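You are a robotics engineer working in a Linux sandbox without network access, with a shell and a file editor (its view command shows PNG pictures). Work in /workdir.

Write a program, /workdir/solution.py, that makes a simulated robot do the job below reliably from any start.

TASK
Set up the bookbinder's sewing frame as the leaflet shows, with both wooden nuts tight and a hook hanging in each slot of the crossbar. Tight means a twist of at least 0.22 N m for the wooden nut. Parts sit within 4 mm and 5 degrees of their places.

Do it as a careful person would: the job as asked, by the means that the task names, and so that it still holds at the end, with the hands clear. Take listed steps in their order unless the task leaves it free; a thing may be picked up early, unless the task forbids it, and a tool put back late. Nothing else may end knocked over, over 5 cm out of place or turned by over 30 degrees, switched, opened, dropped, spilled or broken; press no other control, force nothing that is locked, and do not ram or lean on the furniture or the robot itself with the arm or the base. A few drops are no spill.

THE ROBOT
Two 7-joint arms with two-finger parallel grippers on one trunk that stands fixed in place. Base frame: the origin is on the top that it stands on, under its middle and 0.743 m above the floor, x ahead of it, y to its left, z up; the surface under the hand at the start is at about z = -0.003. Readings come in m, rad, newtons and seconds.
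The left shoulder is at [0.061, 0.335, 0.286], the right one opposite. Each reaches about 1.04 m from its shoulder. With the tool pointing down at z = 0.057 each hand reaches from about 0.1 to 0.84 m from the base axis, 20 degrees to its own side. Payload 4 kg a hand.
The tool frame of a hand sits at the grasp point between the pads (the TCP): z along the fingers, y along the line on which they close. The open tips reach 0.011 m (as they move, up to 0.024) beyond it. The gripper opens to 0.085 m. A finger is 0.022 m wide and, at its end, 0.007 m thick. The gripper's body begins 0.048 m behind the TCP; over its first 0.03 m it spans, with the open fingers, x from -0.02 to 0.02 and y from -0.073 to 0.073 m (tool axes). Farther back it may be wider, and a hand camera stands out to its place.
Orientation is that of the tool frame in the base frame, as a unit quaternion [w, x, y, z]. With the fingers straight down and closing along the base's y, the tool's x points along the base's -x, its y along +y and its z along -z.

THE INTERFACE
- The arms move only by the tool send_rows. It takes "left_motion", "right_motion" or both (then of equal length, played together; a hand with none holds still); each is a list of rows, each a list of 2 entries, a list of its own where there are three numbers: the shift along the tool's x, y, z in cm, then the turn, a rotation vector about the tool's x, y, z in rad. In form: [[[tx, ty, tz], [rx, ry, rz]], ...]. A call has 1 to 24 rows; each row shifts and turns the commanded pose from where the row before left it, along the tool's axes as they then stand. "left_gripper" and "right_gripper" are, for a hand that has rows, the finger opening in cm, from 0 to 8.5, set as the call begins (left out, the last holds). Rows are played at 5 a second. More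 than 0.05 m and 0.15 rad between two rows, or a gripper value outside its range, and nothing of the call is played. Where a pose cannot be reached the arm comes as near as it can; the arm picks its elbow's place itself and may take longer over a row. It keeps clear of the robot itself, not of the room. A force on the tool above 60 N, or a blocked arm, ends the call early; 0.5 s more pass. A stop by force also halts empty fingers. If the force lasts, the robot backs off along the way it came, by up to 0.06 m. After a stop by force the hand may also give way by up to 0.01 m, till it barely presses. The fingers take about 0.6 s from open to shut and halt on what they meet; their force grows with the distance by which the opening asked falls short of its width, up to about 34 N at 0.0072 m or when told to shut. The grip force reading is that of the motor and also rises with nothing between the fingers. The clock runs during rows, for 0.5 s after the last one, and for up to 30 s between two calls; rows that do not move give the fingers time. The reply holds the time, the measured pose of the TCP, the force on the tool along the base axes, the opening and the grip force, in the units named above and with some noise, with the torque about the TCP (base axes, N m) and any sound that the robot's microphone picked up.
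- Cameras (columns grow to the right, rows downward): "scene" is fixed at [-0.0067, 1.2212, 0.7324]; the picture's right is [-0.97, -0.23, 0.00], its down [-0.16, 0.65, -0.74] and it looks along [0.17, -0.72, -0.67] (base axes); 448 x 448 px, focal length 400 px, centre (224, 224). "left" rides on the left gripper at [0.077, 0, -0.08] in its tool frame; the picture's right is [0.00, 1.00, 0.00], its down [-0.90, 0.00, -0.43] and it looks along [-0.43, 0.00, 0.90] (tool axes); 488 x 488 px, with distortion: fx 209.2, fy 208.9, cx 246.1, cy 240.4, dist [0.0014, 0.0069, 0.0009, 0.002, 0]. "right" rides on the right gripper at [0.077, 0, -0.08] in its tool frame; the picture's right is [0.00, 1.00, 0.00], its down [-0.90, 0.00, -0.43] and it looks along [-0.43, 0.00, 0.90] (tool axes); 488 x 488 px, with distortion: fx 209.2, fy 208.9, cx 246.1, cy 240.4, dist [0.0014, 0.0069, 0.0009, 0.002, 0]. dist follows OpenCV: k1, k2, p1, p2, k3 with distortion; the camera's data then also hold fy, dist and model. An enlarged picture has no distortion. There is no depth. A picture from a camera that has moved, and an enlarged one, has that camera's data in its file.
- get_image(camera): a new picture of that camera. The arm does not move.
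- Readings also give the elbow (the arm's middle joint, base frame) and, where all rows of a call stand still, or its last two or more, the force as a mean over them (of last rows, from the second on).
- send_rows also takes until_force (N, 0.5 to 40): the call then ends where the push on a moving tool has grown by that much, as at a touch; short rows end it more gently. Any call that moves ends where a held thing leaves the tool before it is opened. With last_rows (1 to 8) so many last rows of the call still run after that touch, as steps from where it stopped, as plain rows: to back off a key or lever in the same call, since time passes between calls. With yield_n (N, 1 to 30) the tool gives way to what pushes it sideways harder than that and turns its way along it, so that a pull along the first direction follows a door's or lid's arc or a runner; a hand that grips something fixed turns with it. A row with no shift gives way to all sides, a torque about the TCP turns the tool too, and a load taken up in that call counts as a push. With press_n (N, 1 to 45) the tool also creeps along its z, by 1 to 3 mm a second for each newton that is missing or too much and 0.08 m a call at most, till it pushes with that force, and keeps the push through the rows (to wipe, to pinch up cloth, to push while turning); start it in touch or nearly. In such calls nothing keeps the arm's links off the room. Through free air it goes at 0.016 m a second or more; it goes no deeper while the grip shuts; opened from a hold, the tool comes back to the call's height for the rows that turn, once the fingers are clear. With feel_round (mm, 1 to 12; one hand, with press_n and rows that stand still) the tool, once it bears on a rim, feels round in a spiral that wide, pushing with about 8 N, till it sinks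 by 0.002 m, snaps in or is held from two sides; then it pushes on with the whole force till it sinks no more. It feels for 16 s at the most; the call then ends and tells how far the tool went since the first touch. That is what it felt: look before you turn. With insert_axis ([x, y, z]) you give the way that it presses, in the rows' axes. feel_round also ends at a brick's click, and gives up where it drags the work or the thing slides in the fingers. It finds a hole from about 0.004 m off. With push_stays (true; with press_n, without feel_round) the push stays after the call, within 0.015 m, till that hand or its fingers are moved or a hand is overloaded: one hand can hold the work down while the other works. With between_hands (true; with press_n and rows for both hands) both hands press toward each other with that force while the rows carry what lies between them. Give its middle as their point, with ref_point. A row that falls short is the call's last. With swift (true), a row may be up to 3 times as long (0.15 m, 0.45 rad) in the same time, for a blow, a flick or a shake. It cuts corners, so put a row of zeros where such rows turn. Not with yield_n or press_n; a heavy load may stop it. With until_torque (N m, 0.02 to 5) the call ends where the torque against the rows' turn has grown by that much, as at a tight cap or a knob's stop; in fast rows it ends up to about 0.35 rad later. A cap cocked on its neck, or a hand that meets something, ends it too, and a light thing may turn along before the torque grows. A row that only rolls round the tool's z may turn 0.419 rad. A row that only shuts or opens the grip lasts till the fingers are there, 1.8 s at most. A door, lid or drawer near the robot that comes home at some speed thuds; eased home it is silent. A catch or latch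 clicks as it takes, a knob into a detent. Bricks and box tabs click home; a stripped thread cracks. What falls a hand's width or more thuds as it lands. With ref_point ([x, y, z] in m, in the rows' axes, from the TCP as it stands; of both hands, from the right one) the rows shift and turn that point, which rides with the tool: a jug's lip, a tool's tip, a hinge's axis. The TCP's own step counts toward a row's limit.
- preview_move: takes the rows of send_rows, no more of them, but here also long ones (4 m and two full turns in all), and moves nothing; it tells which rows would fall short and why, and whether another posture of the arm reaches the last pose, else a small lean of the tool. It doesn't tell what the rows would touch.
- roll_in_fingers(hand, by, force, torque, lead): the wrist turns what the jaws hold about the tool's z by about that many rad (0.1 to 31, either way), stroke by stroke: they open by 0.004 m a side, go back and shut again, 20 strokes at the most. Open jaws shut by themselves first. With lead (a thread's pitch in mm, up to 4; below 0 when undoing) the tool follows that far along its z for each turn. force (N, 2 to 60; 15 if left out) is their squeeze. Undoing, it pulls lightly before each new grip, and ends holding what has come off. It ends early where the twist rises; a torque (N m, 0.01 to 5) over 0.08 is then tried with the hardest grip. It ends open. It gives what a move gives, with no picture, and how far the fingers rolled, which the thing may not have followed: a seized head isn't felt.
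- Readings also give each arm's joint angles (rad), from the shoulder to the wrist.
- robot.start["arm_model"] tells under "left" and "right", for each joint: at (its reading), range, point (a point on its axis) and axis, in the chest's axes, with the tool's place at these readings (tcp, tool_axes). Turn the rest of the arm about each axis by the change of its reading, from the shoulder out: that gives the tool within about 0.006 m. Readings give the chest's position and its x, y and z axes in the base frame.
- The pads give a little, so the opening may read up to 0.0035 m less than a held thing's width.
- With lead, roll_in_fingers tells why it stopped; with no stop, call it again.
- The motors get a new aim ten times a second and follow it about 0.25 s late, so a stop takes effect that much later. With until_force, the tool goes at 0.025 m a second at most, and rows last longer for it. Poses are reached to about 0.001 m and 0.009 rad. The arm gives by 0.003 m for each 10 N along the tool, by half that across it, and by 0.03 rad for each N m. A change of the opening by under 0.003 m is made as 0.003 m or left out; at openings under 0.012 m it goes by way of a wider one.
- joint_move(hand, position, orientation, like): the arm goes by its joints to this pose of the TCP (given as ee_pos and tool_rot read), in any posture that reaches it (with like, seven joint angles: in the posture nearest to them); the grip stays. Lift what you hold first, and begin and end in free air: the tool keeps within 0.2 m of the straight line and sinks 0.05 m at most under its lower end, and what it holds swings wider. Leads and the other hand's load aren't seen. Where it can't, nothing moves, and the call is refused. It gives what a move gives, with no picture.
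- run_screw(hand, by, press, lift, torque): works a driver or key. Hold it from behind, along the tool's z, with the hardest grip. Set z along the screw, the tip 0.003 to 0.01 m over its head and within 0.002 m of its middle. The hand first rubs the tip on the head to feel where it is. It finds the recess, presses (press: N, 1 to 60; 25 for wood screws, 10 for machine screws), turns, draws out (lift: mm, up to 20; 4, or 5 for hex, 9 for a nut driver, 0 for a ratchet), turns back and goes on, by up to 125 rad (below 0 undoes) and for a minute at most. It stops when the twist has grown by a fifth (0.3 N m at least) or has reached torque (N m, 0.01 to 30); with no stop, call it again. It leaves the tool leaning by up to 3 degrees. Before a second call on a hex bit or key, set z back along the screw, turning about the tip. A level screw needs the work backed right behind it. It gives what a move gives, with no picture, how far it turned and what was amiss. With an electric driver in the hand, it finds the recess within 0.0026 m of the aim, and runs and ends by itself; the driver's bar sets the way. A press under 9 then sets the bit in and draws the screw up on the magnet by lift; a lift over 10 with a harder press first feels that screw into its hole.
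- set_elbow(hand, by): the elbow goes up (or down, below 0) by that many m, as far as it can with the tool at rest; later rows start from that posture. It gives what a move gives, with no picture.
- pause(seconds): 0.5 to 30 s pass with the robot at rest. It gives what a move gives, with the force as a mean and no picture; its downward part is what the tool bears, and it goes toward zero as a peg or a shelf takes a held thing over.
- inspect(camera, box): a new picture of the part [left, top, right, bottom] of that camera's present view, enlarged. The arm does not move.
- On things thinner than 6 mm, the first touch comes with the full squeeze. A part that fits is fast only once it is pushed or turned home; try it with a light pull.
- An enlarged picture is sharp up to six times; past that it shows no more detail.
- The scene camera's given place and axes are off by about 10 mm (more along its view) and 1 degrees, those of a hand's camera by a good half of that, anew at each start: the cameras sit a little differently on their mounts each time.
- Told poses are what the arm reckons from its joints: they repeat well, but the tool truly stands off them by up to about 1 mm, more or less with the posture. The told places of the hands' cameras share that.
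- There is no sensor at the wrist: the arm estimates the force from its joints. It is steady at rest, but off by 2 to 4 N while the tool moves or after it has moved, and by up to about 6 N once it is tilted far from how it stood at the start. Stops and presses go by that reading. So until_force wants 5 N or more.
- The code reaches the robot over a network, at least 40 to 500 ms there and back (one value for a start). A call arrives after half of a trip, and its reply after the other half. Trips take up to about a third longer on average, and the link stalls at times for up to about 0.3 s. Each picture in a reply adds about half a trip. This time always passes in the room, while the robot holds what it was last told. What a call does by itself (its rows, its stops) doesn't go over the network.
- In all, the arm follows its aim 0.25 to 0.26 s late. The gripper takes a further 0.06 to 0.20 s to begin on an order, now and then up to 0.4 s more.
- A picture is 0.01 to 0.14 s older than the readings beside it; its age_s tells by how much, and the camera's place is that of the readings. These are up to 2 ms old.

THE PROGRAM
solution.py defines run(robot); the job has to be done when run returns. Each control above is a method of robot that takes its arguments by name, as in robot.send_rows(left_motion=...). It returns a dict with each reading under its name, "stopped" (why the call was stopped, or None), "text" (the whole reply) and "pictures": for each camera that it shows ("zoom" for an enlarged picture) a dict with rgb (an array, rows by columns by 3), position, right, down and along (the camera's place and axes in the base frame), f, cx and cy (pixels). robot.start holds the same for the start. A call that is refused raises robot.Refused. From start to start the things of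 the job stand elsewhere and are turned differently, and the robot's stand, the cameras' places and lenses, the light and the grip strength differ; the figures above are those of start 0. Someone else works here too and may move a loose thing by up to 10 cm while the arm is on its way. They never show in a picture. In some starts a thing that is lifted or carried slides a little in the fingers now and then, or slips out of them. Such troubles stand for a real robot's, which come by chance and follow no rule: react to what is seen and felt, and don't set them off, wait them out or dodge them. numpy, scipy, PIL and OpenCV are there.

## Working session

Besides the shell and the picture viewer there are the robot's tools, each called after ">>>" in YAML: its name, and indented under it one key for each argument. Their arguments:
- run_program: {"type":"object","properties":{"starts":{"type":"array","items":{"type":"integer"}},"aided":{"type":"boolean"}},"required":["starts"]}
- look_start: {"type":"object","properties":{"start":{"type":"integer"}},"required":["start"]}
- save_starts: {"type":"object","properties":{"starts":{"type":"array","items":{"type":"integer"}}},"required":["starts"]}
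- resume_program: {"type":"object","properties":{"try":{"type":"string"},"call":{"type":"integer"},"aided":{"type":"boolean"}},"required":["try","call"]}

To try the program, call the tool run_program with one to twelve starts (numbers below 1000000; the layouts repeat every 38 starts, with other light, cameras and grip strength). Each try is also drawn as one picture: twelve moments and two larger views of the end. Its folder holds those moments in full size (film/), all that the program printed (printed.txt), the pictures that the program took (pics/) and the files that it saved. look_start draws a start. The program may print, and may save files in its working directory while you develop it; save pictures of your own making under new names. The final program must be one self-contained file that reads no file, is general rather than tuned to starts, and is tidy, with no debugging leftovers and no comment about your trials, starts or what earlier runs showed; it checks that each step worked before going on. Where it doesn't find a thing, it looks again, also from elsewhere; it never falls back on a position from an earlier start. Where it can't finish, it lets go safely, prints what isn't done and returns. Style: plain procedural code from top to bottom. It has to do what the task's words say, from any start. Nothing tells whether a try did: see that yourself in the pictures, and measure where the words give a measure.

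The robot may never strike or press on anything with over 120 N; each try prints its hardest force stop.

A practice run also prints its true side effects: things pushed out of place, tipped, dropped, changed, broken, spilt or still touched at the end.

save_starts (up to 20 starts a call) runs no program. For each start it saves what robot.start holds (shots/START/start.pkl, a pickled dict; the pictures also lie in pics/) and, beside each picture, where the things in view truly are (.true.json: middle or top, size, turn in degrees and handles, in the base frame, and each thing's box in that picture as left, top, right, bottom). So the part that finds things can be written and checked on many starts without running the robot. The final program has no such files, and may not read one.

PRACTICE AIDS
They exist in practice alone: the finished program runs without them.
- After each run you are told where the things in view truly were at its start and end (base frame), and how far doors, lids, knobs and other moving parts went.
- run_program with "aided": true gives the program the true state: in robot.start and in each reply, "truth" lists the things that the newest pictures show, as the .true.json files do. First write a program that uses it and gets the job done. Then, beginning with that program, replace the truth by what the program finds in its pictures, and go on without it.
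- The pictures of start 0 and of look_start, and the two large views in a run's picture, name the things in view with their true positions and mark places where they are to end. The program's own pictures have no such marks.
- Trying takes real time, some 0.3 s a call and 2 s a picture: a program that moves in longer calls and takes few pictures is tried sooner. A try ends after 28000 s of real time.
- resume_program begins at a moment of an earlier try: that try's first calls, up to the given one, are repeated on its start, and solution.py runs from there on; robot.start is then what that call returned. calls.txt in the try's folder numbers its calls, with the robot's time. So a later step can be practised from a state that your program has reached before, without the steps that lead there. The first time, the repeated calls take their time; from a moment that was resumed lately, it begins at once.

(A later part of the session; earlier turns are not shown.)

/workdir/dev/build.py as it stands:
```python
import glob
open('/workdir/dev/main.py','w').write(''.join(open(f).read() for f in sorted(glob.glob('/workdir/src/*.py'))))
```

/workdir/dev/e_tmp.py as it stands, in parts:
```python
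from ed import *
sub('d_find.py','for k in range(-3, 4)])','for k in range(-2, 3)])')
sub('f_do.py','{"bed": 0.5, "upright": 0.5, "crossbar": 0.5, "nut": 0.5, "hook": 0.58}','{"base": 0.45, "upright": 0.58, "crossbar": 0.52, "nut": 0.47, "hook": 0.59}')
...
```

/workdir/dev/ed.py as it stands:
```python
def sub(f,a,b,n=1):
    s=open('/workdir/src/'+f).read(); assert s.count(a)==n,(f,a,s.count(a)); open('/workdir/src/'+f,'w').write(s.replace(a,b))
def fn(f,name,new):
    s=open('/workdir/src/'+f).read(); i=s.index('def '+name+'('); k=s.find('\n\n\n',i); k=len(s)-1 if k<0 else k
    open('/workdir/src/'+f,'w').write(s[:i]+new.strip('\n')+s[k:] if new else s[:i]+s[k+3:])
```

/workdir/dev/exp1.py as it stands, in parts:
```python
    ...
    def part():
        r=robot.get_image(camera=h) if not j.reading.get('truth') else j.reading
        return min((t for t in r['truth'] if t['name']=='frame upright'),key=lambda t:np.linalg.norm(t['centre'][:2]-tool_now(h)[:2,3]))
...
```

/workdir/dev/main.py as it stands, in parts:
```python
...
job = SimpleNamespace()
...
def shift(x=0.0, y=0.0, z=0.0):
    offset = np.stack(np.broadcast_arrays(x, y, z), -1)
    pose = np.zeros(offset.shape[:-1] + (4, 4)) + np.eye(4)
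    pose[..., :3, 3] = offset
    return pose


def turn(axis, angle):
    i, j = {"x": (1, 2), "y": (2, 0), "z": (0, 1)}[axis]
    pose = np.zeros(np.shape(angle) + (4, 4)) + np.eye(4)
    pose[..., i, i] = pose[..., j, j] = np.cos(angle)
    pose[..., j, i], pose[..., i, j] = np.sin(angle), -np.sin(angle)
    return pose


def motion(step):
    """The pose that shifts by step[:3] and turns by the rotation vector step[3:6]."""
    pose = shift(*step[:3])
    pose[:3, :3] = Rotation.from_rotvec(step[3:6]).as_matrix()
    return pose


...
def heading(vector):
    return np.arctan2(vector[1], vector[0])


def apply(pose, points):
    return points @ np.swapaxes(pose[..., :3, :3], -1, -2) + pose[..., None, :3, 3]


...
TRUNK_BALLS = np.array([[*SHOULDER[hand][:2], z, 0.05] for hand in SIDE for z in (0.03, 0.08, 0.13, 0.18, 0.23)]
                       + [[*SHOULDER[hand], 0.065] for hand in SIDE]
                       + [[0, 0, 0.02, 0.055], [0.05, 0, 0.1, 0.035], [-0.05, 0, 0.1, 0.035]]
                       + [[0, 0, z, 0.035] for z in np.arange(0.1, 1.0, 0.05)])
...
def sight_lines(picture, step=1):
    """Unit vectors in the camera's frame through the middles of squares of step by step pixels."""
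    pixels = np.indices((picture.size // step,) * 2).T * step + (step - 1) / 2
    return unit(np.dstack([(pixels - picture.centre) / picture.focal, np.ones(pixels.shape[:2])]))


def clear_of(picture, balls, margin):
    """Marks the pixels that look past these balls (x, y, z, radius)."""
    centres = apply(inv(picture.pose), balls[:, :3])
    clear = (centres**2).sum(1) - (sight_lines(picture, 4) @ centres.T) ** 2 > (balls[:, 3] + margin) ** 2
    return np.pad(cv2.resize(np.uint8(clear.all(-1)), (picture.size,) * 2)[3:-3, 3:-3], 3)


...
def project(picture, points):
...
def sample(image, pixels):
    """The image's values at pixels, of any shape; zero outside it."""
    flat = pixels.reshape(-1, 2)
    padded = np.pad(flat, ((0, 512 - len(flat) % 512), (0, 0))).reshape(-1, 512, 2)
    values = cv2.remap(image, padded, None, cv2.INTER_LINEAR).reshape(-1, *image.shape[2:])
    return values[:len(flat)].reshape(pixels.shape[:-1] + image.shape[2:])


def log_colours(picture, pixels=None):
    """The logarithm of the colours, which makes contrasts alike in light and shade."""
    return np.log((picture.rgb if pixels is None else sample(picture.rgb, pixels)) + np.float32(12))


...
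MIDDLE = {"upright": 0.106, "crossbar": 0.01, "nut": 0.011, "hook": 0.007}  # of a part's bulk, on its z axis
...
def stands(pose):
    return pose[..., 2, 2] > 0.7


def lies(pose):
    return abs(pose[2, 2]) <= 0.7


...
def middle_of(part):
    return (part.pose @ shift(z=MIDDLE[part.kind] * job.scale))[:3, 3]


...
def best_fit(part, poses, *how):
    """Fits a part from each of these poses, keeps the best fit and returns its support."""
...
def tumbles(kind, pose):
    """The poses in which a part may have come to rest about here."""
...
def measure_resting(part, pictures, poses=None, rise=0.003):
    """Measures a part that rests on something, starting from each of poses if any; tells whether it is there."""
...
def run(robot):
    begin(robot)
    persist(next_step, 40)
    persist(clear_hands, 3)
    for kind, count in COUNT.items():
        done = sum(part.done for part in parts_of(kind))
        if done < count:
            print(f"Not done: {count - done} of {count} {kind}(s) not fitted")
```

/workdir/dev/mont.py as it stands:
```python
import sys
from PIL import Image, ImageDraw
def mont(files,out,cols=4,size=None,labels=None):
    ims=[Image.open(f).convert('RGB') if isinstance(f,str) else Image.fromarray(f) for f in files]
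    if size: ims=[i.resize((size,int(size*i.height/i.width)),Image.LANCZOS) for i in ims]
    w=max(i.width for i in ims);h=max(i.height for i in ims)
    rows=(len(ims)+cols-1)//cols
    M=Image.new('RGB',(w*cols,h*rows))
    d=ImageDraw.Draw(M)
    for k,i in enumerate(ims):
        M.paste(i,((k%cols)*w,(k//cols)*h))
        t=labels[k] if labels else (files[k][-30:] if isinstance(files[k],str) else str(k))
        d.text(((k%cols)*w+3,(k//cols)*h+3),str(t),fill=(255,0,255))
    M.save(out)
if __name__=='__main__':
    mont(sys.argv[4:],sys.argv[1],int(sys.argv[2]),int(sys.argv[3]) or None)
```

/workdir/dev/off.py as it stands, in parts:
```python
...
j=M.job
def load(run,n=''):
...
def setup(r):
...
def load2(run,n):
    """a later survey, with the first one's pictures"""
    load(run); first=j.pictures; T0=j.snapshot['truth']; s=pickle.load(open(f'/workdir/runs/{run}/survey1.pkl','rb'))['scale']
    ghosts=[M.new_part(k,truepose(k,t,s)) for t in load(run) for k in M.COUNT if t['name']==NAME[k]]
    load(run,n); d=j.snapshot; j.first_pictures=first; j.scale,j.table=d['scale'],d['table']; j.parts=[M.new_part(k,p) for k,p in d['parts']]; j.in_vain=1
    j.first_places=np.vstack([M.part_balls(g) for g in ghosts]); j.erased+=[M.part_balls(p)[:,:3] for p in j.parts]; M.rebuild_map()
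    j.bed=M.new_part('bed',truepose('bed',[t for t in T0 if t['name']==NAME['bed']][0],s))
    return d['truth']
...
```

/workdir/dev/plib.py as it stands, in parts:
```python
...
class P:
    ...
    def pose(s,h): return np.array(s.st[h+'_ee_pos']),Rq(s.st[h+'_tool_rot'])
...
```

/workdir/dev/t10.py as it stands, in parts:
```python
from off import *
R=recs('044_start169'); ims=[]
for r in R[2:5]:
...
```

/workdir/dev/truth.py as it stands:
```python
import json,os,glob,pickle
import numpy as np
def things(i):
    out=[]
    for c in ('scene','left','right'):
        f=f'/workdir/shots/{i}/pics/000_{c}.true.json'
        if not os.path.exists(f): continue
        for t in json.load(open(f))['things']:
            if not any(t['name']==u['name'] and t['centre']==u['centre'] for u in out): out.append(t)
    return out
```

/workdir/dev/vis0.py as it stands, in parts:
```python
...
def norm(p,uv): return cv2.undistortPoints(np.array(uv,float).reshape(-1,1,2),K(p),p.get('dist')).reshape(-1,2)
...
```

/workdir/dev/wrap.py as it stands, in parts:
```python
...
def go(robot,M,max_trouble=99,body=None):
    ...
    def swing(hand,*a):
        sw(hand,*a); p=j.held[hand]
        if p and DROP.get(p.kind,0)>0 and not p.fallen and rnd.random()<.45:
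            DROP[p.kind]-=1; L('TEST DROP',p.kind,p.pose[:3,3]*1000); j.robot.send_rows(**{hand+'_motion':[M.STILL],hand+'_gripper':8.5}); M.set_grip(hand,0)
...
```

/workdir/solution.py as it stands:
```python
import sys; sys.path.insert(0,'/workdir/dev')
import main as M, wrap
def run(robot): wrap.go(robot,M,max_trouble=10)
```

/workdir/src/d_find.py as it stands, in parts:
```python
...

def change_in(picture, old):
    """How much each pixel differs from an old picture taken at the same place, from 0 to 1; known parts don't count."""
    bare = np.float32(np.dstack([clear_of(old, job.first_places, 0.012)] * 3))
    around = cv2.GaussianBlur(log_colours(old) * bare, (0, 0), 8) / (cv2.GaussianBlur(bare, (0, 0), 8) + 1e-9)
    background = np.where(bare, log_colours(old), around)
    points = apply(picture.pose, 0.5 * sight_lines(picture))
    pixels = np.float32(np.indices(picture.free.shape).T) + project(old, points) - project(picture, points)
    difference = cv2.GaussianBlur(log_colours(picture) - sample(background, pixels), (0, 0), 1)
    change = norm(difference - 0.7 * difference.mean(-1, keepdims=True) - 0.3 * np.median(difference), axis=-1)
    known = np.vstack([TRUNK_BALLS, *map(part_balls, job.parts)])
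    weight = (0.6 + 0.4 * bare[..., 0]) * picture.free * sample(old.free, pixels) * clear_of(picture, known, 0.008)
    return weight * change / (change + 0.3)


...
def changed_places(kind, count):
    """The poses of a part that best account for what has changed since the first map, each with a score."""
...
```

```bash
cd /workdir/dev; python - <<'E'
from ed import *
fn('d_find.py','change_in','''def apart_from(balls, others):
    return balls[cKDTree(others).query(balls)[0] > 0.006]


def change_in(picture, old):
    """How much each pixel differs from an old picture taken at the same place, from 0 to 1.

    Where known parts have gone from, or have come to, doesn't count.
    """
    known = np.vstack([TRUNK_BALLS, *map(part_balls, job.parts)])
    bare = np.float32(np.dstack([clear_of(old, apart_from(job.first_places, known), 0.012)] * 3))
    around = cv2.GaussianBlur(log_colours(old) * bare, (0, 0), 8) / (cv2.GaussianBlur(bare, (0, 0), 8) + 1e-9)
    background = np.where(bare, log_colours(old), around)
    points = apply(picture.pose, 0.5 * sight_lines(picture))
    pixels = np.float32(np.indices(picture.free.shape).T) + project(old, points) - project(picture, points)
    difference = cv2.GaussianBlur(log_colours(picture) - sample(background, pixels), (0, 0), 1)
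    change = norm(difference - 0.7 * difference.mean(-1, keepdims=True) - 0.3 * np.median(difference), axis=-1)
    counts = picture.free * sample(old.free, pixels) * clear_of(picture, apart_from(known, job.first_places), 0.008)
    return (0.6 + 0.4 * bare[..., 0]) * counts * change / (change + 0.3)
''')
E
export OMP_NUM_THREADS=1 OPENBLAS_NUM_THREADS=1; python t11.py; cat > t12.py <<'E'
from off import *
for n in (1,2,4):
    load2('044_start169',n)
    for e in M.changed_places('upright',4): P=e[0]; print(n,round(e[1],3),(P@M.shift(z=.1065*j.scale))[:3,3],P[:3,2])
E
python t12.py
```

```text
crossbar --0 1s []
upright ---1 0s []
nut --0000 1s []
hook 00 1s []
1 0.331 [ 0.1829 -0.0159  0.0198] [0.6468 0.7519 0.1278]
1 0.321 [ 0.2092 -0.0089  0.0347] [-0.7562 -0.6474  0.095 ]
1 0.313 [ 0.1708 -0.0437  0.0527] [0.7015 0.6374 0.3189]
1 0.298 [0.2314 0.01   0.0649] [0.7204 0.3467 0.6007]
2 0.34 [ 0.185  -0.0152  0.0202] [-0.6529 -0.7457 -0.1331]
2 0.328 [ 0.2126 -0.0044  0.0269] [-0.7751 -0.6003  0.197 ]
2 0.323 [ 0.1651 -0.0306  0.0201] [ 0.614   0.7779 -0.1335]
2 0.305 [0.227  0.0189 0.0124] [-0.9074 -0.4188 -0.0348]
4 0.332 [ 0.1872 -0.0156  0.0309] [-0.5884 -0.778   0.2201]
4 0.323 [ 0.209  -0.0027  0.0094] [-0.7681 -0.6402 -0.0124]
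4 0.32 [ 0.1692 -0.0319  0.0079] [0.6785 0.7346 0.0083]
4 0.297 [0.231  0.0129 0.0253] [-0.7891 -0.5862  0.1838]
```

```bash
cd /workdir/dev; cat > t13.py <<'E'
"""capture range of the close fit for long parts"""
from off import *
from multiprocessing import Pool
from numpy.linalg import inv,norm
def sets():
    out=[]
    for f in sorted(glob.glob('/workdir/runs/04[0-9]*/fits*.pkl')):
        run=f.split('/')[3]
        if run[:3] not in('041','042') and run!='044_start169': continue
        r=pickle.load(open(f,'rb'))[0]
        if r['tag']=='rest' and r['kind'] in M.SPINE and len(r['pictures'])==4:
            if run=='044_start169':
                if f[-7:-4] in('003','004','005'): out.append((f,None))
            elif r['support']>.75 and (r['kind']=='crossbar' and r['after'][2,3]<.1 or M.lies(r['after'])): out.append((f,r['after']))
    return out
def one(a):
    f,P=a; cv2.setNumThreads(1); r=pickle.load(open(f,'rb'))[0]; part,pics=setup(r); kind=r['kind']; mid=M.shift(z=M.MIDDLE[kind]*j.scale)
    if P is None:
        part.pose=M.shift(.183,-.026,.039)@M.turn('z',np.arctan2(-.69,-.72))@M.turn('y',np.radians(85))@inv(mid); assert M.measure_resting(part,pics,M.tumbles(kind,part.pose),.006); P=part.pose
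    rng=np.random.default_rng(1); res=[]
    for k in range(4):
        c=(P@mid)[:3,3]; S=M.motion(np.r_[c+rng.normal(size=3)*[.012,.012,.018],rng.normal(size=3)*.13])@M.shift(*-c)@P
        if kind=='crossbar': S=M.shift(*S[:3,3])@M.turn('z',M.heading(S[:3,0]))@M.turn('y',-np.arcsin(S[2,0]))
        row=[]
        for v in range(3):
            part.pose=S; poses=M.tumbles(kind,S)
            if v:
                ax=M.shift(*M.middle_of(part))@M.turn('z',M.heading(S[:3,0])); g=kind!='crossbar'
                M.best_fit(part,poses[::1 if g else 3],pics,*(([.012,.012,.015,.15*g,.15,.15,0,0],(.02,.014,.008,.004)) if v==1 else ([.015,.015,.02,.2*g,.2,.2,0,0],(.03,.02,.012,.006,.003))),[kind],ax); poses=M.tumbles(kind,part.pose)
            ok=M.measure_resting(part,pics,poses,.006); row.append(ok and norm(part.pose[:3,3]-P[:3,3])<.005)
        res.append(row)
    return kind,res
if __name__=='__main__':
    S=sets(); U=[s for s in S if s[1] is None or M.lies(s[1])][:8]; C=[s for s in S if s[1] is not None and M.stands(s[1])][::3][:5]
    R=Pool(2).map(one,U+C,1)
    for kind in M.SPINE: A=np.vstack([r for k,r in R if k==kind]); print(kind,len(A),A.sum(0))
E
export OMP_NUM_THREADS=1 OPENBLAS_NUM_THREADS=1; time timeout 578 python t13.py
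```

```text
crossbar 20 [20 20 20]
upright 28 [26 28 28]
real	5m7.922s
user	9m7.571s
sys	0m50.852s
```

```bash
cd /workdir; python dev/build.py; sed -i 's/ and not p.fallen and rnd.random()<.45/ and rnd.random()<.4/' dev/wrap.py; cat > dev/sol_drop.py <<'E'
import sys; sys.path.insert(0,'/workdir/dev')
import main as M, wrap, builtins
def run(robot):
    wrap.DROP={'upright':3,'crossbar':2,'nut':3,'hook':4}
    def tighten(nut): nut.done=True
    M.tighten=tighten; row=[]
    def quiet(*a):
        s=' '.join(map(str,a))
        if 'slipped' in s: row.clear(); return
        row.append(s); builtins.print(s)
        if len(row)>4: raise KeyboardInterrupt
    M.print=quiet
    wrap.go(robot,M,max_trouble=30)
E
cp dev/sol_drop.py solution.py; sed -i 's/persist(next_step, 40)/persist(next_step, 50)/' src/f_do.py; python dev/build.py
```

```text
(no output)
```

>>> run_program:
  starts: [180,181,182,183,184,185]
  aided: true

```text
start 180: the program ran to its end; ended at 1368 s after 625 calls; force stops 0; side effects: sf bed is still touched; picture: runs/045_start180/film.png
truly, at the start (base frame, m): sewing frame bed middle [0.359, 0.261, 0.006], turned -42.0 degrees; frame upright middle [0.51, 0.689, 0.089], turned 17.0 degrees; frame upright middle [0.474, 0.592, 0.089], turned -179.0 degrees; crossbar middle [0.456, 0.417, 0.0], turned -33.0 degrees; tape hook middle [0.276, 0.087, 0.043], turned -112.0 degrees; tape hook middle [0.257, 0.04, 0.043], turned -112.0 degrees; tape hook middle [0.237, -0.008, 0.043], turned -112.0 degrees; wooden nut middle [0.579, 0.416, 0.002], turned 108.0 degrees; wooden nut middle [0.61, 0.765, 0.002], turned 50.0 degrees; hook stand middle [0.257, 0.04, 0.026], turned -112.0 degrees; upright stand middle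 [0.627, 0.542, 0.023], turned -130.0 degrees; leaflet middle [0.671, 0.114, 0.119], turned -134.0 degrees; letter o type middle [0.123, -0.114, 0.007], turned -130.0 degrees; letter a type middle [0.085, -0.082, 0.007], turned -130.0 degrees
truly, at the end (base frame, m): sewing frame bed middle [0.359, 0.261, 0.006], turned -42.0 degrees; frame upright middle [0.297, 0.381, 0.097], turned 47.0 degrees; frame upright middle [0.484, 0.21, 0.097], turned 48.0 degrees; crossbar middle [0.391, 0.296, 0.172], turned -43.0 degrees; tape hook middle [0.276, 0.087, 0.043], turned -112.0 degrees; tape hook middle [0.257, 0.04, 0.043], turned -112.0 degrees; tape hook middle [0.237, -0.008, 0.043], turned -112.0 degrees; wooden nut middle [0.484, 0.21, 0.205], turned 108.0 degrees; wooden nut middle [0.402, 0.362, 0.008], turned -61.0 degrees; upright stand middle [0.627, 0.542, 0.023], turned -130.0 degrees; hook stand middle [0.257, 0.04, 0.026], turned -112.0 degrees; leaflet middle [0.671, 0.114, 0.119], turned -134.0 degrees
Trouble: the fingers met something on their way to the nut
Trouble: the fingers met something on their way to the nut
Trouble: the fingers met something on their way to the nut
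Trouble: the fingers met something on their way to the nut
Trouble: the fingers met something on their way to the nut
stopped by the wrapper

start 181: the program ran to its end; ended at 842 s after 429 calls; force stops 0; side effects: sf bed is still touched; picture: runs/045_start181/film.png
truly, at the start (base frame, m): sewing frame bed middle [0.276, 0.362, 0.009], turned -87.0 degrees; frame upright middle [0.436, 0.665, 0.1], turned 76.0 degrees; frame upright middle [0.027, 0.607, 0.1], turned 107.0 degrees; crossbar middle [0.278, 0.584, 0.002], turned 2.0 degrees; tape hook middle [0.188, 0.111, 0.05], turned -106.0 degrees; tape hook middle [0.172, 0.057, 0.05], turned -106.0 degrees; tape hook middle [0.157, 0.003, 0.05], turned -106.0 degrees; wooden nut middle [0.124, 0.695, 0.005], turned 55.0 degrees; leaflet middle [0.555, 0.295, 0.116], turned -104.0 degrees; letter o type middle [0.334, -0.122, 0.009], turned -89.0 degrees; upright stand middle [0.294, 0.704, 0.008], turned -89.0 degrees; letter a type middle [0.284, -0.123, 0.009], turned -89.0 degrees; book middle [0.598, 0.784, 0.028], turned -88.0 degrees; hook stand middle [0.172, 0.057, 0.031], turned -106.0 degrees; letter p type middle [0.335, -0.167, 0.009], turned -89.0 degrees; book middle [0.599, 0.784, 0.004], turned -92.0 degrees
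truly, at the end (base frame, m): sewing frame bed middle [0.276, 0.362, 0.009], turned -87.0 degrees; frame upright middle [0.335, 0.228, 0.108], turned 3.0 degrees; frame upright middle [0.319, 0.503, 0.108], turned 93.0 degrees; crossbar middle [0.398, 0.371, 0.002], turned 93.0 degrees; tape hook middle [0.188, 0.111, 0.05], turned -106.0 degrees; tape hook middle [0.172, 0.057, 0.05], turned -106.0 degrees; tape hook middle [0.157, 0.003, 0.05], turned -106.0 degrees; wooden nut middle [0.124, 0.695, 0.005], turned 55.0 degrees; leaflet middle [0.555, 0.295, 0.116], turned -104.0 degrees; upright stand middle [0.294, 0.704, 0.008], turned -89.0 degrees; letter y type middle [0.336, -0.3, 0.009], turned -89.0 degrees; letter t type middle [0.336, -0.255, 0.009], turned -89.0 degrees; letter l type middle [0.286, -0.3, 0.009], turned -89.0 degrees; book middle [0.598, 0.784, 0.028], turned -88.0 degrees; hook stand middle [0.172, 0.057, 0.031], turned -106.0 degrees; book middle [0.599, 0.784, 0.004], turned -92.0 degrees
Trouble: the fingers met something on their way to the crossbar
Trouble: the fingers met something on their way to the crossbar
Trouble: the fingers met something on their way to the crossbar
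Trouble: the fingers met something on their way to the crossbar
Trouble: the fingers met something on their way to the crossbar
stopped by the wrapper

start 182: the program ran to its end; ended at 3010 s after 1294 calls; force stops 0; side effects: none; picture: runs/045_start182/film.png
truly, at the start (base frame, m): sewing frame bed middle [0.447, 0.288, 0.007], turned -51.0 degrees; frame upright middle [0.425, 0.719, 0.092], turned -62.0 degrees; frame upright middle [0.568, 0.579, 0.092], turned -163.0 degrees; crossbar middle [0.789, 0.507, 0.001], turned -139.0 degrees; tape hook middle [0.159, 0.26, 0.045], turned -138.0 degrees; tape hook middle [0.121, 0.224, 0.045], turned -138.0 degrees; tape hook middle [0.082, 0.189, 0.045], turned -138.0 degrees; wooden nut middle [0.514, 0.64, 0.003], turned 22.0 degrees; wooden nut middle [0.509, 0.474, 0.003], turned 0.0 degrees; letter o type middle [0.153, -0.074, 0.008], turned -131.0 degrees; leaflet middle [0.681, 0.074, 0.128], turned -137.0 degrees; upright stand middle [0.678, 0.567, 0.006], turned -131.0 degrees; letter a type middle [0.116, -0.042, 0.008], turned -131.0 degrees; letter p type middle [0.124, -0.107, 0.008], turned -131.0 degrees; letter e type middle [0.087, -0.074, 0.008], turned -131.0 degrees; hook stand middle [0.121, 0.224, 0.027], turned -138.0 degrees
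truly, at the end (base frame, m): sewing frame bed middle [0.447, 0.289, 0.007], turned -51.0 degrees; frame upright middle [0.565, 0.219, 0.1], turned 129.0 degrees; frame upright middle [0.403, 0.418, 0.1], turned -140.0 degrees; crossbar middle [0.484, 0.32, 0.176], turned -50.0 degrees; tape hook middle [0.523, 0.274, 0.167], turned -51.0 degrees; tape hook middle [0.484, 0.32, 0.167], turned -52.0 degrees; tape hook middle [0.447, 0.366, 0.167], turned -50.0 degrees; wooden nut middle [0.565, 0.219, 0.209], turned -23.0 degrees; wooden nut middle [0.403, 0.418, 0.209], turned 22.0 degrees
Trouble: one upright is not to be seen
Trouble: the fingers met something on their way to the crossbar
Trouble: the crossbar is not where it was
Trouble: the fingers met something on their way to the hook
Trouble: the fingers met something on their way to the hook

start 183: the program ran to its end; ended at 1455 s after 793 calls; force stops 0; side effects: none; picture: runs/045_start183/film.png
truly, at the start (base frame, m): sewing frame bed middle [0.367, 0.326, 0.006], turned 7.0 degrees; frame upright middle [0.093, 0.649, 0.089], turned -29.0 degrees; frame upright middle [0.269, 0.646, 0.089], turned -168.0 degrees; crossbar middle [0.144, 0.525, 0.0], turned 174.0 degrees; tape hook middle [0.164, 0.127, 0.043], turned -83.0 degrees; tape hook middle [0.17, 0.077, 0.043], turned -83.0 degrees; tape hook middle [0.177, 0.027, 0.043], turned -83.0 degrees; wooden nut middle [0.187, 0.628, 0.002], turned -139.0 degrees; wooden nut middle [0.226, 0.811, 0.002], turned 13.0 degrees; letter o type middle [0.346, -0.1, 0.009], turned -92.0 degrees; letter a type middle [0.293, -0.098, 0.009], turned -92.0 degrees; hook stand middle [0.17, 0.077, 0.026], turned -83.0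 degrees; letter p type middle [0.344, -0.147, 0.009], turned -92.0 degrees; letter e type middle [0.291, -0.144, 0.009], turned -92.0 degrees; letter r type middle [0.342, -0.193, 0.009], turned -92.0 degrees; letter g type middle [0.289, -0.191, 0.009], turned -92.0 degrees
truly, at the end (base frame, m): sewing frame bed middle [0.367, 0.326, 0.006], turned 7.0 degrees; frame upright middle [0.238, 0.357, 0.096], turned -83.0 degrees; frame upright middle [0.486, 0.387, 0.096], turned -173.0 degrees; crossbar middle [0.362, 0.373, 0.17], turned -173.0 degrees; tape hook middle [0.42, 0.379, 0.161], turned 6.0 degrees; tape hook middle [0.363, 0.372, 0.161], turned 7.0 degrees; tape hook middle [0.304, 0.365, 0.161], turned 7.0 degrees; wooden nut middle [0.238, 0.357, 0.2], turned -164.0 degrees; wooden nut middle [0.486, 0.387, 0.2], turned -25.0 degrees; steel chase middle [0.3, -0.442, -0.001], turned -92.0 degrees; leaflet middle [0.614, -0.455, 0.133], turned -92.0 degrees; letter y type middle [0.338, -0.286, 0.009], turned -92.0 degrees; letter l type middle [0.285, -0.284, 0.009], turned -92.0 degrees; letter t type middle [0.34, -0.24, 0.009], turned -92.0 degrees

start 184: the program ran to its end; ended at 2268 s after 1201 calls; force stops 0; side effects: none; picture: runs/045_start184/film.png
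truly, at the start (base frame, m): sewing frame bed middle [0.3, 0.367, 0.012], turned 1.0 degrees; frame upright middle [0.511, 0.801, 0.099], turned 134.0 degrees; frame upright middle [0.337, 0.886, 0.099], turned 82.0 degrees; crossbar middle [0.238, 0.562, 0.005], turned 175.0 degrees; tape hook middle [0.282, 0.166, 0.051], turned -108.0 degrees; tape hook middle [0.266, 0.115, 0.051], turned -108.0 degrees; tape hook middle [0.249, 0.063, 0.051], turned -108.0 degrees; wooden nut middle [0.254, 0.627, 0.007], turned 21.0 degrees; wooden nut middle [0.141, 0.893, 0.007], turned 133.0 degrees; letter o type middle [0.346, -0.047, 0.012], turned -94.0 degrees; letter a type middle [0.296, -0.043, 0.012], turned -94.0 degrees; hook stand middle [0.266, 0.115, 0.032], turned -108.0 degrees; letter p type middle [0.343, -0.092, 0.012], turned -94.0 degrees; leaflet middle [0.637, 0.49, 0.125], turned -90.0 degrees; letter e type middle [0.292, -0.088, 0.012], turned -94.0 degrees; letter r type middle [0.34, -0.137, 0.012], turned -94.0 degrees
truly, at the end (base frame, m): sewing frame bed middle [0.299, 0.366, 0.012], turned 0.0 degrees; frame upright middle [0.432, 0.416, 0.107], turned -179.0 degrees; frame upright middle [0.166, 0.415, 0.107], turned 1.0 degrees; crossbar middle [0.298, 0.416, 0.186], turned -180.0 degrees; tape hook middle [0.299, 0.415, 0.176], turned -2.0 degrees; tape hook middle [0.236, 0.415, 0.176], turned -2.0 degrees; tape hook middle [0.359, 0.415, 0.176], turned 2.0 degrees; wooden nut middle [0.432, 0.416, 0.218], turned -83.0 degrees; wooden nut middle [0.166, 0.415, 0.218], turned -122.0 degrees; leaflet middle [0.605, -0.406, 0.125], turned -94.0 degrees; steel chase middle [0.292, -0.384, 0.003], turned -94.0 degrees; letter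 y type middle [0.334, -0.227, 0.012], turned -94.0 degrees; letter l type middle [0.283, -0.223, 0.012], turned -94.0 degrees
Trouble: the fingers met something on their way to the nut
Trouble: the fingers met something on their way to the nut

start 185: the program ran to its end; ended at 1941 s after 988 calls; force stops 0; side effects: sf post1 was dropped, not set down; picture: runs/045_start185/film.png
truly, at the start (base frame, m): sewing frame bed middle [0.316, 0.407, 0.007], turned 5.0 degrees; frame upright middle [0.364, 0.902, 0.094], turned -179.0 degrees; frame upright middle [0.433, 0.74, 0.094], turned -31.0 degrees; crossbar middle [0.349, 0.668, 0.0], turned -3.0 degrees; tape hook middle [0.17, 0.195, 0.045], turned -76.0 degrees; tape hook middle [0.183, 0.142, 0.045], turned -76.0 degrees; tape hook middle [0.196, 0.09, 0.045], turned -76.0 degrees; wooden nut middle [0.305, 0.953, 0.002], turned -155.0 degrees; wooden nut middle [0.156, 0.584, 0.002], turned -62.0 degrees; letter o type middle [0.355, -0.034, 0.008], turned -90.0 degrees; letter a type middle [0.301, -0.034, 0.008], turned -90.0 degrees; letter p type middle [0.355, -0.081, 0.008], turned -90.0 degrees; letter e type middle [0.301, -0.081, 0.008], turned -90.0 degrees; letter r type middle [0.354, -0.129, 0.008], turned -90.0 degrees; letter g type middle [0.301, -0.129, 0.008], turned -90.0 degrees; type case middle [0.327, -0.129, -0.004], turned -90.0 degrees
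truly, at the end (base frame, m): sewing frame bed middle [0.316, 0.406, 0.007], turned 5.0 degrees; frame upright middle [0.18, 0.444, 0.101], turned 95.0 degrees; frame upright middle [0.443, 0.466, 0.101], turned -175.0 degrees; crossbar middle [0.312, 0.456, 0.18], turned 5.0 degrees; tape hook middle [0.17, 0.195, 0.045], turned -76.0 degrees; tape hook middle [0.183, 0.142, 0.045], turned -76.0 degrees; tape hook middle [0.196, 0.09, 0.045], turned -76.0 degrees; wooden nut middle [0.132, 0.638, 0.002], turned -63.0 degrees; upright stand middle [0.326, 0.791, 0.024], turned -90.0 degrees; letter y type middle [0.354, -0.224, 0.008], turned -90.0 degrees; steel chase middle [0.321, -0.379, -0.001], turned -90.0 degrees; letter l type middle [0.3, -0.224, 0.008], turned -90.0 degrees; leaflet middle [0.635, -0.38, 0.133], turned -90.0 degrees; letter t type middle [0.354, -0.176, 0.008], turned -90.0 degrees; letter h type middle [0.3, -0.176, 0.008], turned -90.0 degrees; hook stand middle [0.183, 0.142, 0.027], turned -76.0 degrees
Trouble: the fingers missed the upright
Trouble: the fingers missed the upright
Trouble: one upright is not to be seen
Trouble: the upright does not go in
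Trouble: the upright does not go in
Trouble: the upright does not go in
Trouble: the nut is not between the fingers
stopped by the wrapper
```

```bash
cd /workdir; wc -l src/*.py; cat src/a_base.py
```

```text
  325 src/a_base.py
  256 src/b_see.py
  187 src/c_parts.py
  347 src/d_find.py
  182 src/e_plan.py
  536 src/f_do.py
 1833 total
"""Sets up the bookbinder's sewing frame: uprights, crossbar, nuts, hooks.

The hand cameras are calibrated and the table is mapped first. Each part is then found, measured
from close by, picked up, measured again in the hand, lowered onto its seat by feel and checked.
Lengths are in m and angles in rad; a pose is a 4 x 4 matrix, in the base frame unless said otherwise.
"""
from types import SimpleNamespace

import cv2
import numpy as np
from numpy.linalg import inv, norm
from scipy.ndimage import correlate1d, gaussian_filter1d, maximum_filter1d
from scipy.optimize import least_squares
from scipy.spatial import ConvexHull, cKDTree
from scipy.spatial.transform import Rotation

SIDE = {"left": 1, "right": -1}
OTHER = {"left": "right", "right": "left"}
SHOULDER = {hand: np.array([0.06, 0.33 * side, 0.2858]) for hand, side in SIDE.items()}
UPPER_ARM, FOREARM, WRIST = 0.4208, 0.3144, 0.3095
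JOINT_LOW = np.array([-3.05, -2.19, -3.05, 0.2, -3.05, 0.1, -3.05])
JOINT_HIGH = np.array([1.7, 2.19, 3.05, 2.53, 3.05, 2.04, 3.05])
WIDE_OPEN = 0.085
SPARE = 0.016  # how much wider than a part the fingers come down on it
PAD = 0.01  # from the finger tips back to where they hold a part
HOVER = 0.07
SURVEY_HEIGHT = 0.42
VOXEL, CELL = 0.01, 0.002
STILL = [[0, 0, 0], [0, 0, 0]]

job = SimpleNamespace()


class Trouble(Exception):
    """A step did not go as it should."""


# ---------------------------------------------------------------- poses

def shift(x=0.0, y=0.0, z=0.0):
    offset = np.stack(np.broadcast_arrays(x, y, z), -1)
    pose = np.zeros(offset.shape[:-1] + (4, 4)) + np.eye(4)
    pose[..., :3, 3] = offset
    return pose


def turn(axis, angle):
    i, j = {"x": (1, 2), "y": (2, 0), "z": (0, 1)}[axis]
    pose = np.zeros(np.shape(angle) + (4, 4)) + np.eye(4)
    pose[..., i, i] = pose[..., j, j] = np.cos(angle)
    pose[..., j, i], pose[..., i, j] = np.sin(angle), -np.sin(angle)
    return pose


def motion(step):
    """The pose that shifts by step[:3] and turns by the rotation vector step[3:6]."""
    pose = shift(*step[:3])
    pose[:3, :3] = Rotation.from_rotvec(step[3:6]).as_matrix()
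    return pose


def rotation_vector(pose):
    return Rotation.from_matrix(pose[..., :3, :3]).as_rotvec()


def downward(yaw=0.0, tilt=0.0):
    """Fingers down, leaning by tilt toward the camera's side."""
    return turn("z", yaw) @ turn("y", np.pi + tilt)


def nearest(poses, pose):
    return norm(poses - pose, axis=(1, 2)).argmin()


def heading(vector):
    return np.arctan2(vector[1], vector[0])


def apply(pose, points):
    return points @ np.swapaxes(pose[..., :3, :3], -1, -2) + pose[..., None, :3, 3]


def unit(vectors):
    return vectors / (norm(vectors, axis=-1, keepdims=True) + 1e-12)


def grid(*axes):
    return np.stack(np.meshgrid(*axes, indexing="ij"), -1).reshape(-1, len(axes))


# ---------------------------------------------------------------- the arms' shape

def links(hand, joints):
    """Elbow, wrist and tool pose at these joint angles."""
    side = SIDE[hand]
    a = np.moveaxis(joints * [-side, 1, side, 1, side, 1, side], -1, 0)
    elbow = shift(*SHOULDER[hand]) @ turn("z", a[0]) @ turn("y", a[1]) @ shift(z=UPPER_ARM)
    wrist = elbow @ turn("z", a[2]) @ turn("y", a[3]) @ shift(z=FOREARM)
    tool = wrist @ turn("z", a[4]) @ turn("y", a[5]) @ turn("z", a[6] + np.pi) @ shift(z=WRIST)
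    return elbow[..., :3, 3], wrist[..., :3, 3], tool


def posture(hand, tool):
    """Joint angles for a tool pose with the elbow up; out of reach gives a straight elbow."""
    wrist = tool[..., :3, 3] - WRIST * tool[..., :3, 2] - SHOULDER[hand]
    span = norm(wrist, axis=-1)
    azimuth = np.arctan2(wrist[..., 1], wrist[..., 0])
    bend = np.arccos(np.clip((span**2 - UPPER_ARM**2 - FOREARM**2) / (2 * UPPER_ARM * FOREARM), -1, 1))
    lean = np.arccos(wrist[..., 2] / span) - np.arctan2(FOREARM * np.sin(bend), UPPER_ARM + FOREARM * np.cos(bend))
    rest = turn("y", -lean - bend) @ turn("z", -azimuth) @ tool @ turn("z", np.pi)
    joints = np.stack([-azimuth, lean, 0 * lean, bend, np.arctan2(rest[..., 1, 2], rest[..., 0, 2]),
                       np.arccos(np.clip(rest[..., 2, 2], -1, 1)), np.arctan2(rest[..., 2, 1], -rest[..., 2, 0])], -1)
    side = SIDE[hand]
    return joints * [side, 1, 1, 1, side, 1, side]


def station(hand, azimuth, radius, height, roll, tilt=0.0):
    """A tool pose in polar terms about the arm's base; azimuth and roll count toward the arm's own side."""
    side = SIDE[hand]
    return (shift(*SHOULDER[hand][:2]) @ turn("z", side * azimuth) @ shift(radius, 0, height)
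            @ downward(np.pi + side * roll, tilt))


def polar(hand, tool):
    x, y = tool[:2, 3] - SHOULDER[hand][:2]
    return SIDE[hand] * np.arctan2(y, x), np.hypot(x, y)


def tip_length(opening):
    """How far the finger tips reach beyond the TCP."""
    return np.interp(opening, [0, 0.04, 0.06, WIDE_OPEN], [0.024, 0.0225, 0.019, 0.011])


def finger_balls(opening):
    """Balls (x, y, z, radius) that fill the fingers and the palm, in the tool frame."""
    half, tip = opening / 2, tip_length(opening)
    finger = np.array([[0, half + 0.005, tip - 0.009, 0.011], [0, half + 0.008, tip - 0.026, 0.014],
                       [0, half + 0.012, tip - 0.047, 0.019], [0, 0.038 + 0.3 * half, -0.06, 0.022],
                       [0, 0.033, -0.082, 0.027]])
    return np.vstack([finger, finger * [1, -1, 1, 1], [0, 0, -0.077, 0.029]])


CAMERA = shift(0.077, 0, -0.08)
HAND_BALLS = np.array([[0.083, 0, -0.092, 0.026], [0.05, 0, -0.105, 0.026], [-0.046, 0, -0.105, 0.028],
                       [0.058, 0.025, -0.155, 0.028], [0.058, -0.025, -0.155, 0.028], [0, 0, -0.11, 0.042],
                       [0, 0, -0.16, 0.046], [0, 0, -0.21, 0.046], [0, 0, -0.26, 0.046], [0, 0, -0.31, 0.058]])
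TRUNK_BALLS = np.array([[*SHOULDER[hand][:2], z, 0.05] for hand in SIDE for z in (0.03, 0.08, 0.13, 0.18, 0.23)]
                       + [[*SHOULDER[hand], 0.065] for hand in SIDE]
                       + [[0, 0, 0.02, 0.055], [0.05, 0, 0.1, 0.035], [-0.05, 0, 0.1, 0.035]]
                       + [[0, 0, z, 0.035] for z in np.arange(0.1, 1.0, 0.05)])


def moved(pose, balls):
    centres = apply(pose, balls[:, :3])
    return np.concatenate([centres, np.broadcast_to(balls[:, 3:], centres.shape[:-1] + (1,))], -1)


def arm_balls(hand, joints, opening, load=np.zeros((0, 4))):
    """Balls that fill the hand, its load (given in the tool frame) and the arm."""
    elbow, wrist, tool = links(hand, joints)
    centres = np.stack([SHOULDER[hand] + (elbow - SHOULDER[hand]) * t for t in (0.4, 0.6, 0.8, 1.0)]
                       + [elbow + (wrist - elbow) * t for t in (0.25, 0.5, 0.75)], -2)
    arm = np.concatenate([centres, np.full(centres.shape[:-1] + (1,), 0.055)], -1)
    return np.concatenate([moved(tool, np.vstack([finger_balls(opening), HAND_BALLS, load])), arm], -2)


# ---------------------------------------------------------------- moving

def joints_now(hand):
    return np.array(job.reading[hand + "_joint angles"])


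def tool_now(hand):
    w, x, y, z = job.reading[hand + "_tool_rot"]
    return motion([*job.reading[hand + "_ee_pos"], *Rotation.from_quat([x, y, z, w]).as_rotvec()])


def opening_now(hand):
    return float(np.clip(job.reading[hand + "_grip_width"], 0, WIDE_OPEN))


def note_move(hand, reading):
    """Takes in the reply to a move and checks that a held part is still there; tells whether the move ended early."""
    job.reading, part = reading, job.held[hand]
    if reading["stopped"]:
        job.aim[hand] = tool_now(hand)
    if part:
        part.pose = tool_now(hand) @ part.in_hand
        if opening_now(hand) < part.width / 2:
            lose(part)
            raise Trouble(f"the {part.kind} slipped out of the fingers")
    return bool(reading["stopped"])


def play(hand, rows, **options):
    return note_move(hand, job.robot.send_rows(**{hand + "_motion": rows}, **options))


def follow(hand, poses, **options):
    """Moves the tool through these poses, a row each; tells whether it was stopped on the way."""
    steps = inv([job.aim[hand], *poses[:-1]]) @ poses
    rows = np.stack([100 * steps[:, :3, 3], rotation_vector(steps)], 1).tolist()
    job.aim[hand] = poses[-1]
    return any(play(hand, rows[k:k + 24], **options) for k in range(0, len(rows), 24))


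def slide(hand, goal, step=0.025, **options):
    """Moves the tool straight to goal; tells whether it was stopped on the way."""
    start = job.aim[hand]
    way, spin = goal[:3, 3] - start[:3, 3], rotation_vector(inv(start) @ goal)
    shares = np.linspace(0, 1, int(max(norm(way) / step, norm(spin) / 0.12)) + 2)[1:]
    return follow(hand, [shift(*way * share) @ start @ motion([0, 0, 0, *spin * share]) for share in shares], **options)


def set_grip(hand, opening):
    play(hand, [STILL], **{hand + "_gripper": 100 * min(opening, WIDE_OPEN)})


def dead_end(hand, joints, why):
    """Notes a posture that the arm could not get to, so that later plans shun it."""
    job.dead_ends[hand].append(joints)
    return Trouble(f"the {hand} arm {why}")


def swing(hand, joints, splits=3):
    """Moves by the joints into this posture; a move that the arm refuses is made in halves."""
    goal = links(hand, joints)[2]
    x, y, z, w = Rotation.from_matrix(goal[:3, :3]).as_quat()
    try:
        reading = job.robot.joint_move(hand=hand, position=goal[:3, 3].tolist(), orientation=[w, x, y, z], like=joints.tolist())
    except job.robot.Refused as refusal:
        if not splits:
            raise dead_end(hand, joints, f"refused a move: {refusal}")
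        for part_way in (posture(hand, job.aim[hand]) + joints) / 2, joints:
            swing(hand, part_way, splits - 1)
        return
    job.aim[hand] = goal
    if note_move(hand, reading):
        raise dead_end(hand, joints_now(hand), f"was stopped: {reading['stopped']}")


def crowding(hand, joints, opening, margin, load=np.zeros((0, 4)), skip=(), both_arms=True, near_miss=0):
    """A cost for coming within margin of anything, near a joint's limit or near a dead end; infinite at a touch."""
    slack = np.minimum(joints - JOINT_LOW, JOINT_HIGH - joints)
    cost = np.where(slack.min(-1) > 0, (np.maximum(1 - slack / 0.25, 0) ** 2).sum(-1), np.inf)
    cost += sum(20 * np.exp(-4 * ((joints - shunned) ** 2).sum(-1)) for shunned in job.dead_ends[hand])
    possible = np.isfinite(cost)
    balls = arm_balls(hand, joints[possible], opening, load)
    centres, radii = balls[..., :3], balls[..., 3]
    others = [TRUNK_BALLS] + [part_balls(part) for part in job.parts if not any(part is other for other in skip)]
    if both_arms:
        others.append(arm_balls(OTHER[hand], joints_now(OTHER[hand]), opening_now(OTHER[hand])))
    distance = job.obstacles.query(centres, distance_upper_bound=margin + 0.06)[0] + VOXEL / 2
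    for group in others:
        for radius in np.unique(group[:, 3]):
            tree = cKDTree(group[group[:, 3] == radius, :3])
            distance = np.minimum(distance, tree.query(centres, distance_upper_bound=margin + 0.13)[0] - radius)
    walls = -(centres[..., :2] @ job.room[:, :2].T + job.room[:, 2]).max(-1) - radii
    fittings = np.maximum(walls - 0.09 * (centres[..., 2] > 0.22), walls / 9)  # a window frame may stand out from a wall
    gaps = np.min([distance - radii, walls, fittings, centres[..., 2] - job.table + 0.004 - radii], 0)
    closeness = np.maximum(1 - gaps / margin, 0) ** 3 + near_miss * np.maximum(1 - gaps / 0.03, 0) ** 3
    cost[possible] += np.where(gaps.min(-1) > -0.004, closeness.sum(-1), np.inf)
    return cost


def crowding_aloft(hand, joints, margin, both_arms=True):
    """The crowding of the hand as it is now, with its load, where it has no business near anything."""
    return crowding(hand, joints, opening_now(hand), margin, load_balls(hand), [job.held[hand]], both_arms, near_miss=30)


def find_way(hand, goal):
    """Postures to pass on the way to goal, at most two, and the goal's own; None if no way is free."""
    def exits(tool):
        azimuth, radius = polar(hand, tool)
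        outward = turn("z", SIDE[hand] * azimuth)[:3, 0]
        steps = [outward * (r - radius) + [0, 0, z - tool[2, 3]]
                 for r in (radius, 0.28, 0.42, 0.55) for z in (tool[2, 3], tool[2, 3] + 0.07, 0.33, 0.42, 0.5)]
        return posture(hand, shift(*np.transpose(steps + [-0.12 * tool[:3, 2]])) @ tool)

    def leg_cost(first, last):
        first, last = np.broadcast_arrays(first, last)
        path = first[..., None, :] + (last - first)[..., None, :] * np.linspace(0.04, 1, 25)[:, None]
        length = norm(np.diff(links(hand, path)[2][..., :3, 3], axis=-2), axis=-1).sum(-1)
        crowd = crowding_aloft(hand, path, 0.09).mean(-1)
        return np.where(np.abs(last - first).max(-1) < 1e-6, 0, 0.2 + length + 8 * crowd * (length + 0.05))

    starts, ends = exits(job.aim[hand]), exits(goal)
    cost = leg_cost(starts[0], starts)[:, None] + leg_cost(ends, ends[0])
    for start, row in zip(starts, cost):
        row[np.isfinite(row)] += leg_cost(start, ends[np.isfinite(row)])
    i, j = np.unravel_index(cost.argmin(), cost.shape)
    return [starts[0], starts[i], ends[j], ends[0]] if np.isfinite(cost[i, j]) else None


def travel(hand, goal):
    job.parked[hand] = False
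    way = find_way(hand, goal)
    if way is None:
        raise dead_end(hand, posture(hand, goal), "finds no free way")
    for first, last in zip(way, way[1:]):
        change = np.abs(last - first)
        if change.max() > 1e-6:
            for joints in np.linspace(first, last, 2 + int(change[:6].max() / 1.1))[1:]:
                swing(hand, joints)


def park(hand):
    """Takes the arm high up and as far to its own side as the room allows."""
    if job.parked[hand]:
        return
    options = grid(np.arange(-0.3, 1.7, 0.15), [0.3, 0.45])
    poses = station(hand, *options.T, SURVEY_HEIGHT, np.clip(-joints_now(hand)[6], -2.4, 2.4))
    cost = crowding_aloft(hand, posture(hand, poses), 0.09) - options @ [1, 1]
    if norm(poses[cost.argmin(), :3, 3] - job.aim[hand][:3, 3]) > 0.1:
        travel(hand, poses[cost.argmin()])
    job.parked[hand] = True


def load_balls(hand):
    part = job.held[hand]
    return np.zeros((0, 4)) if part is None else moved(part.in_hand @ inv(part.pose), part_balls(part))


def hand_with(part):
    return next((hand for hand in SIDE if job.held[hand] is part), None)
```

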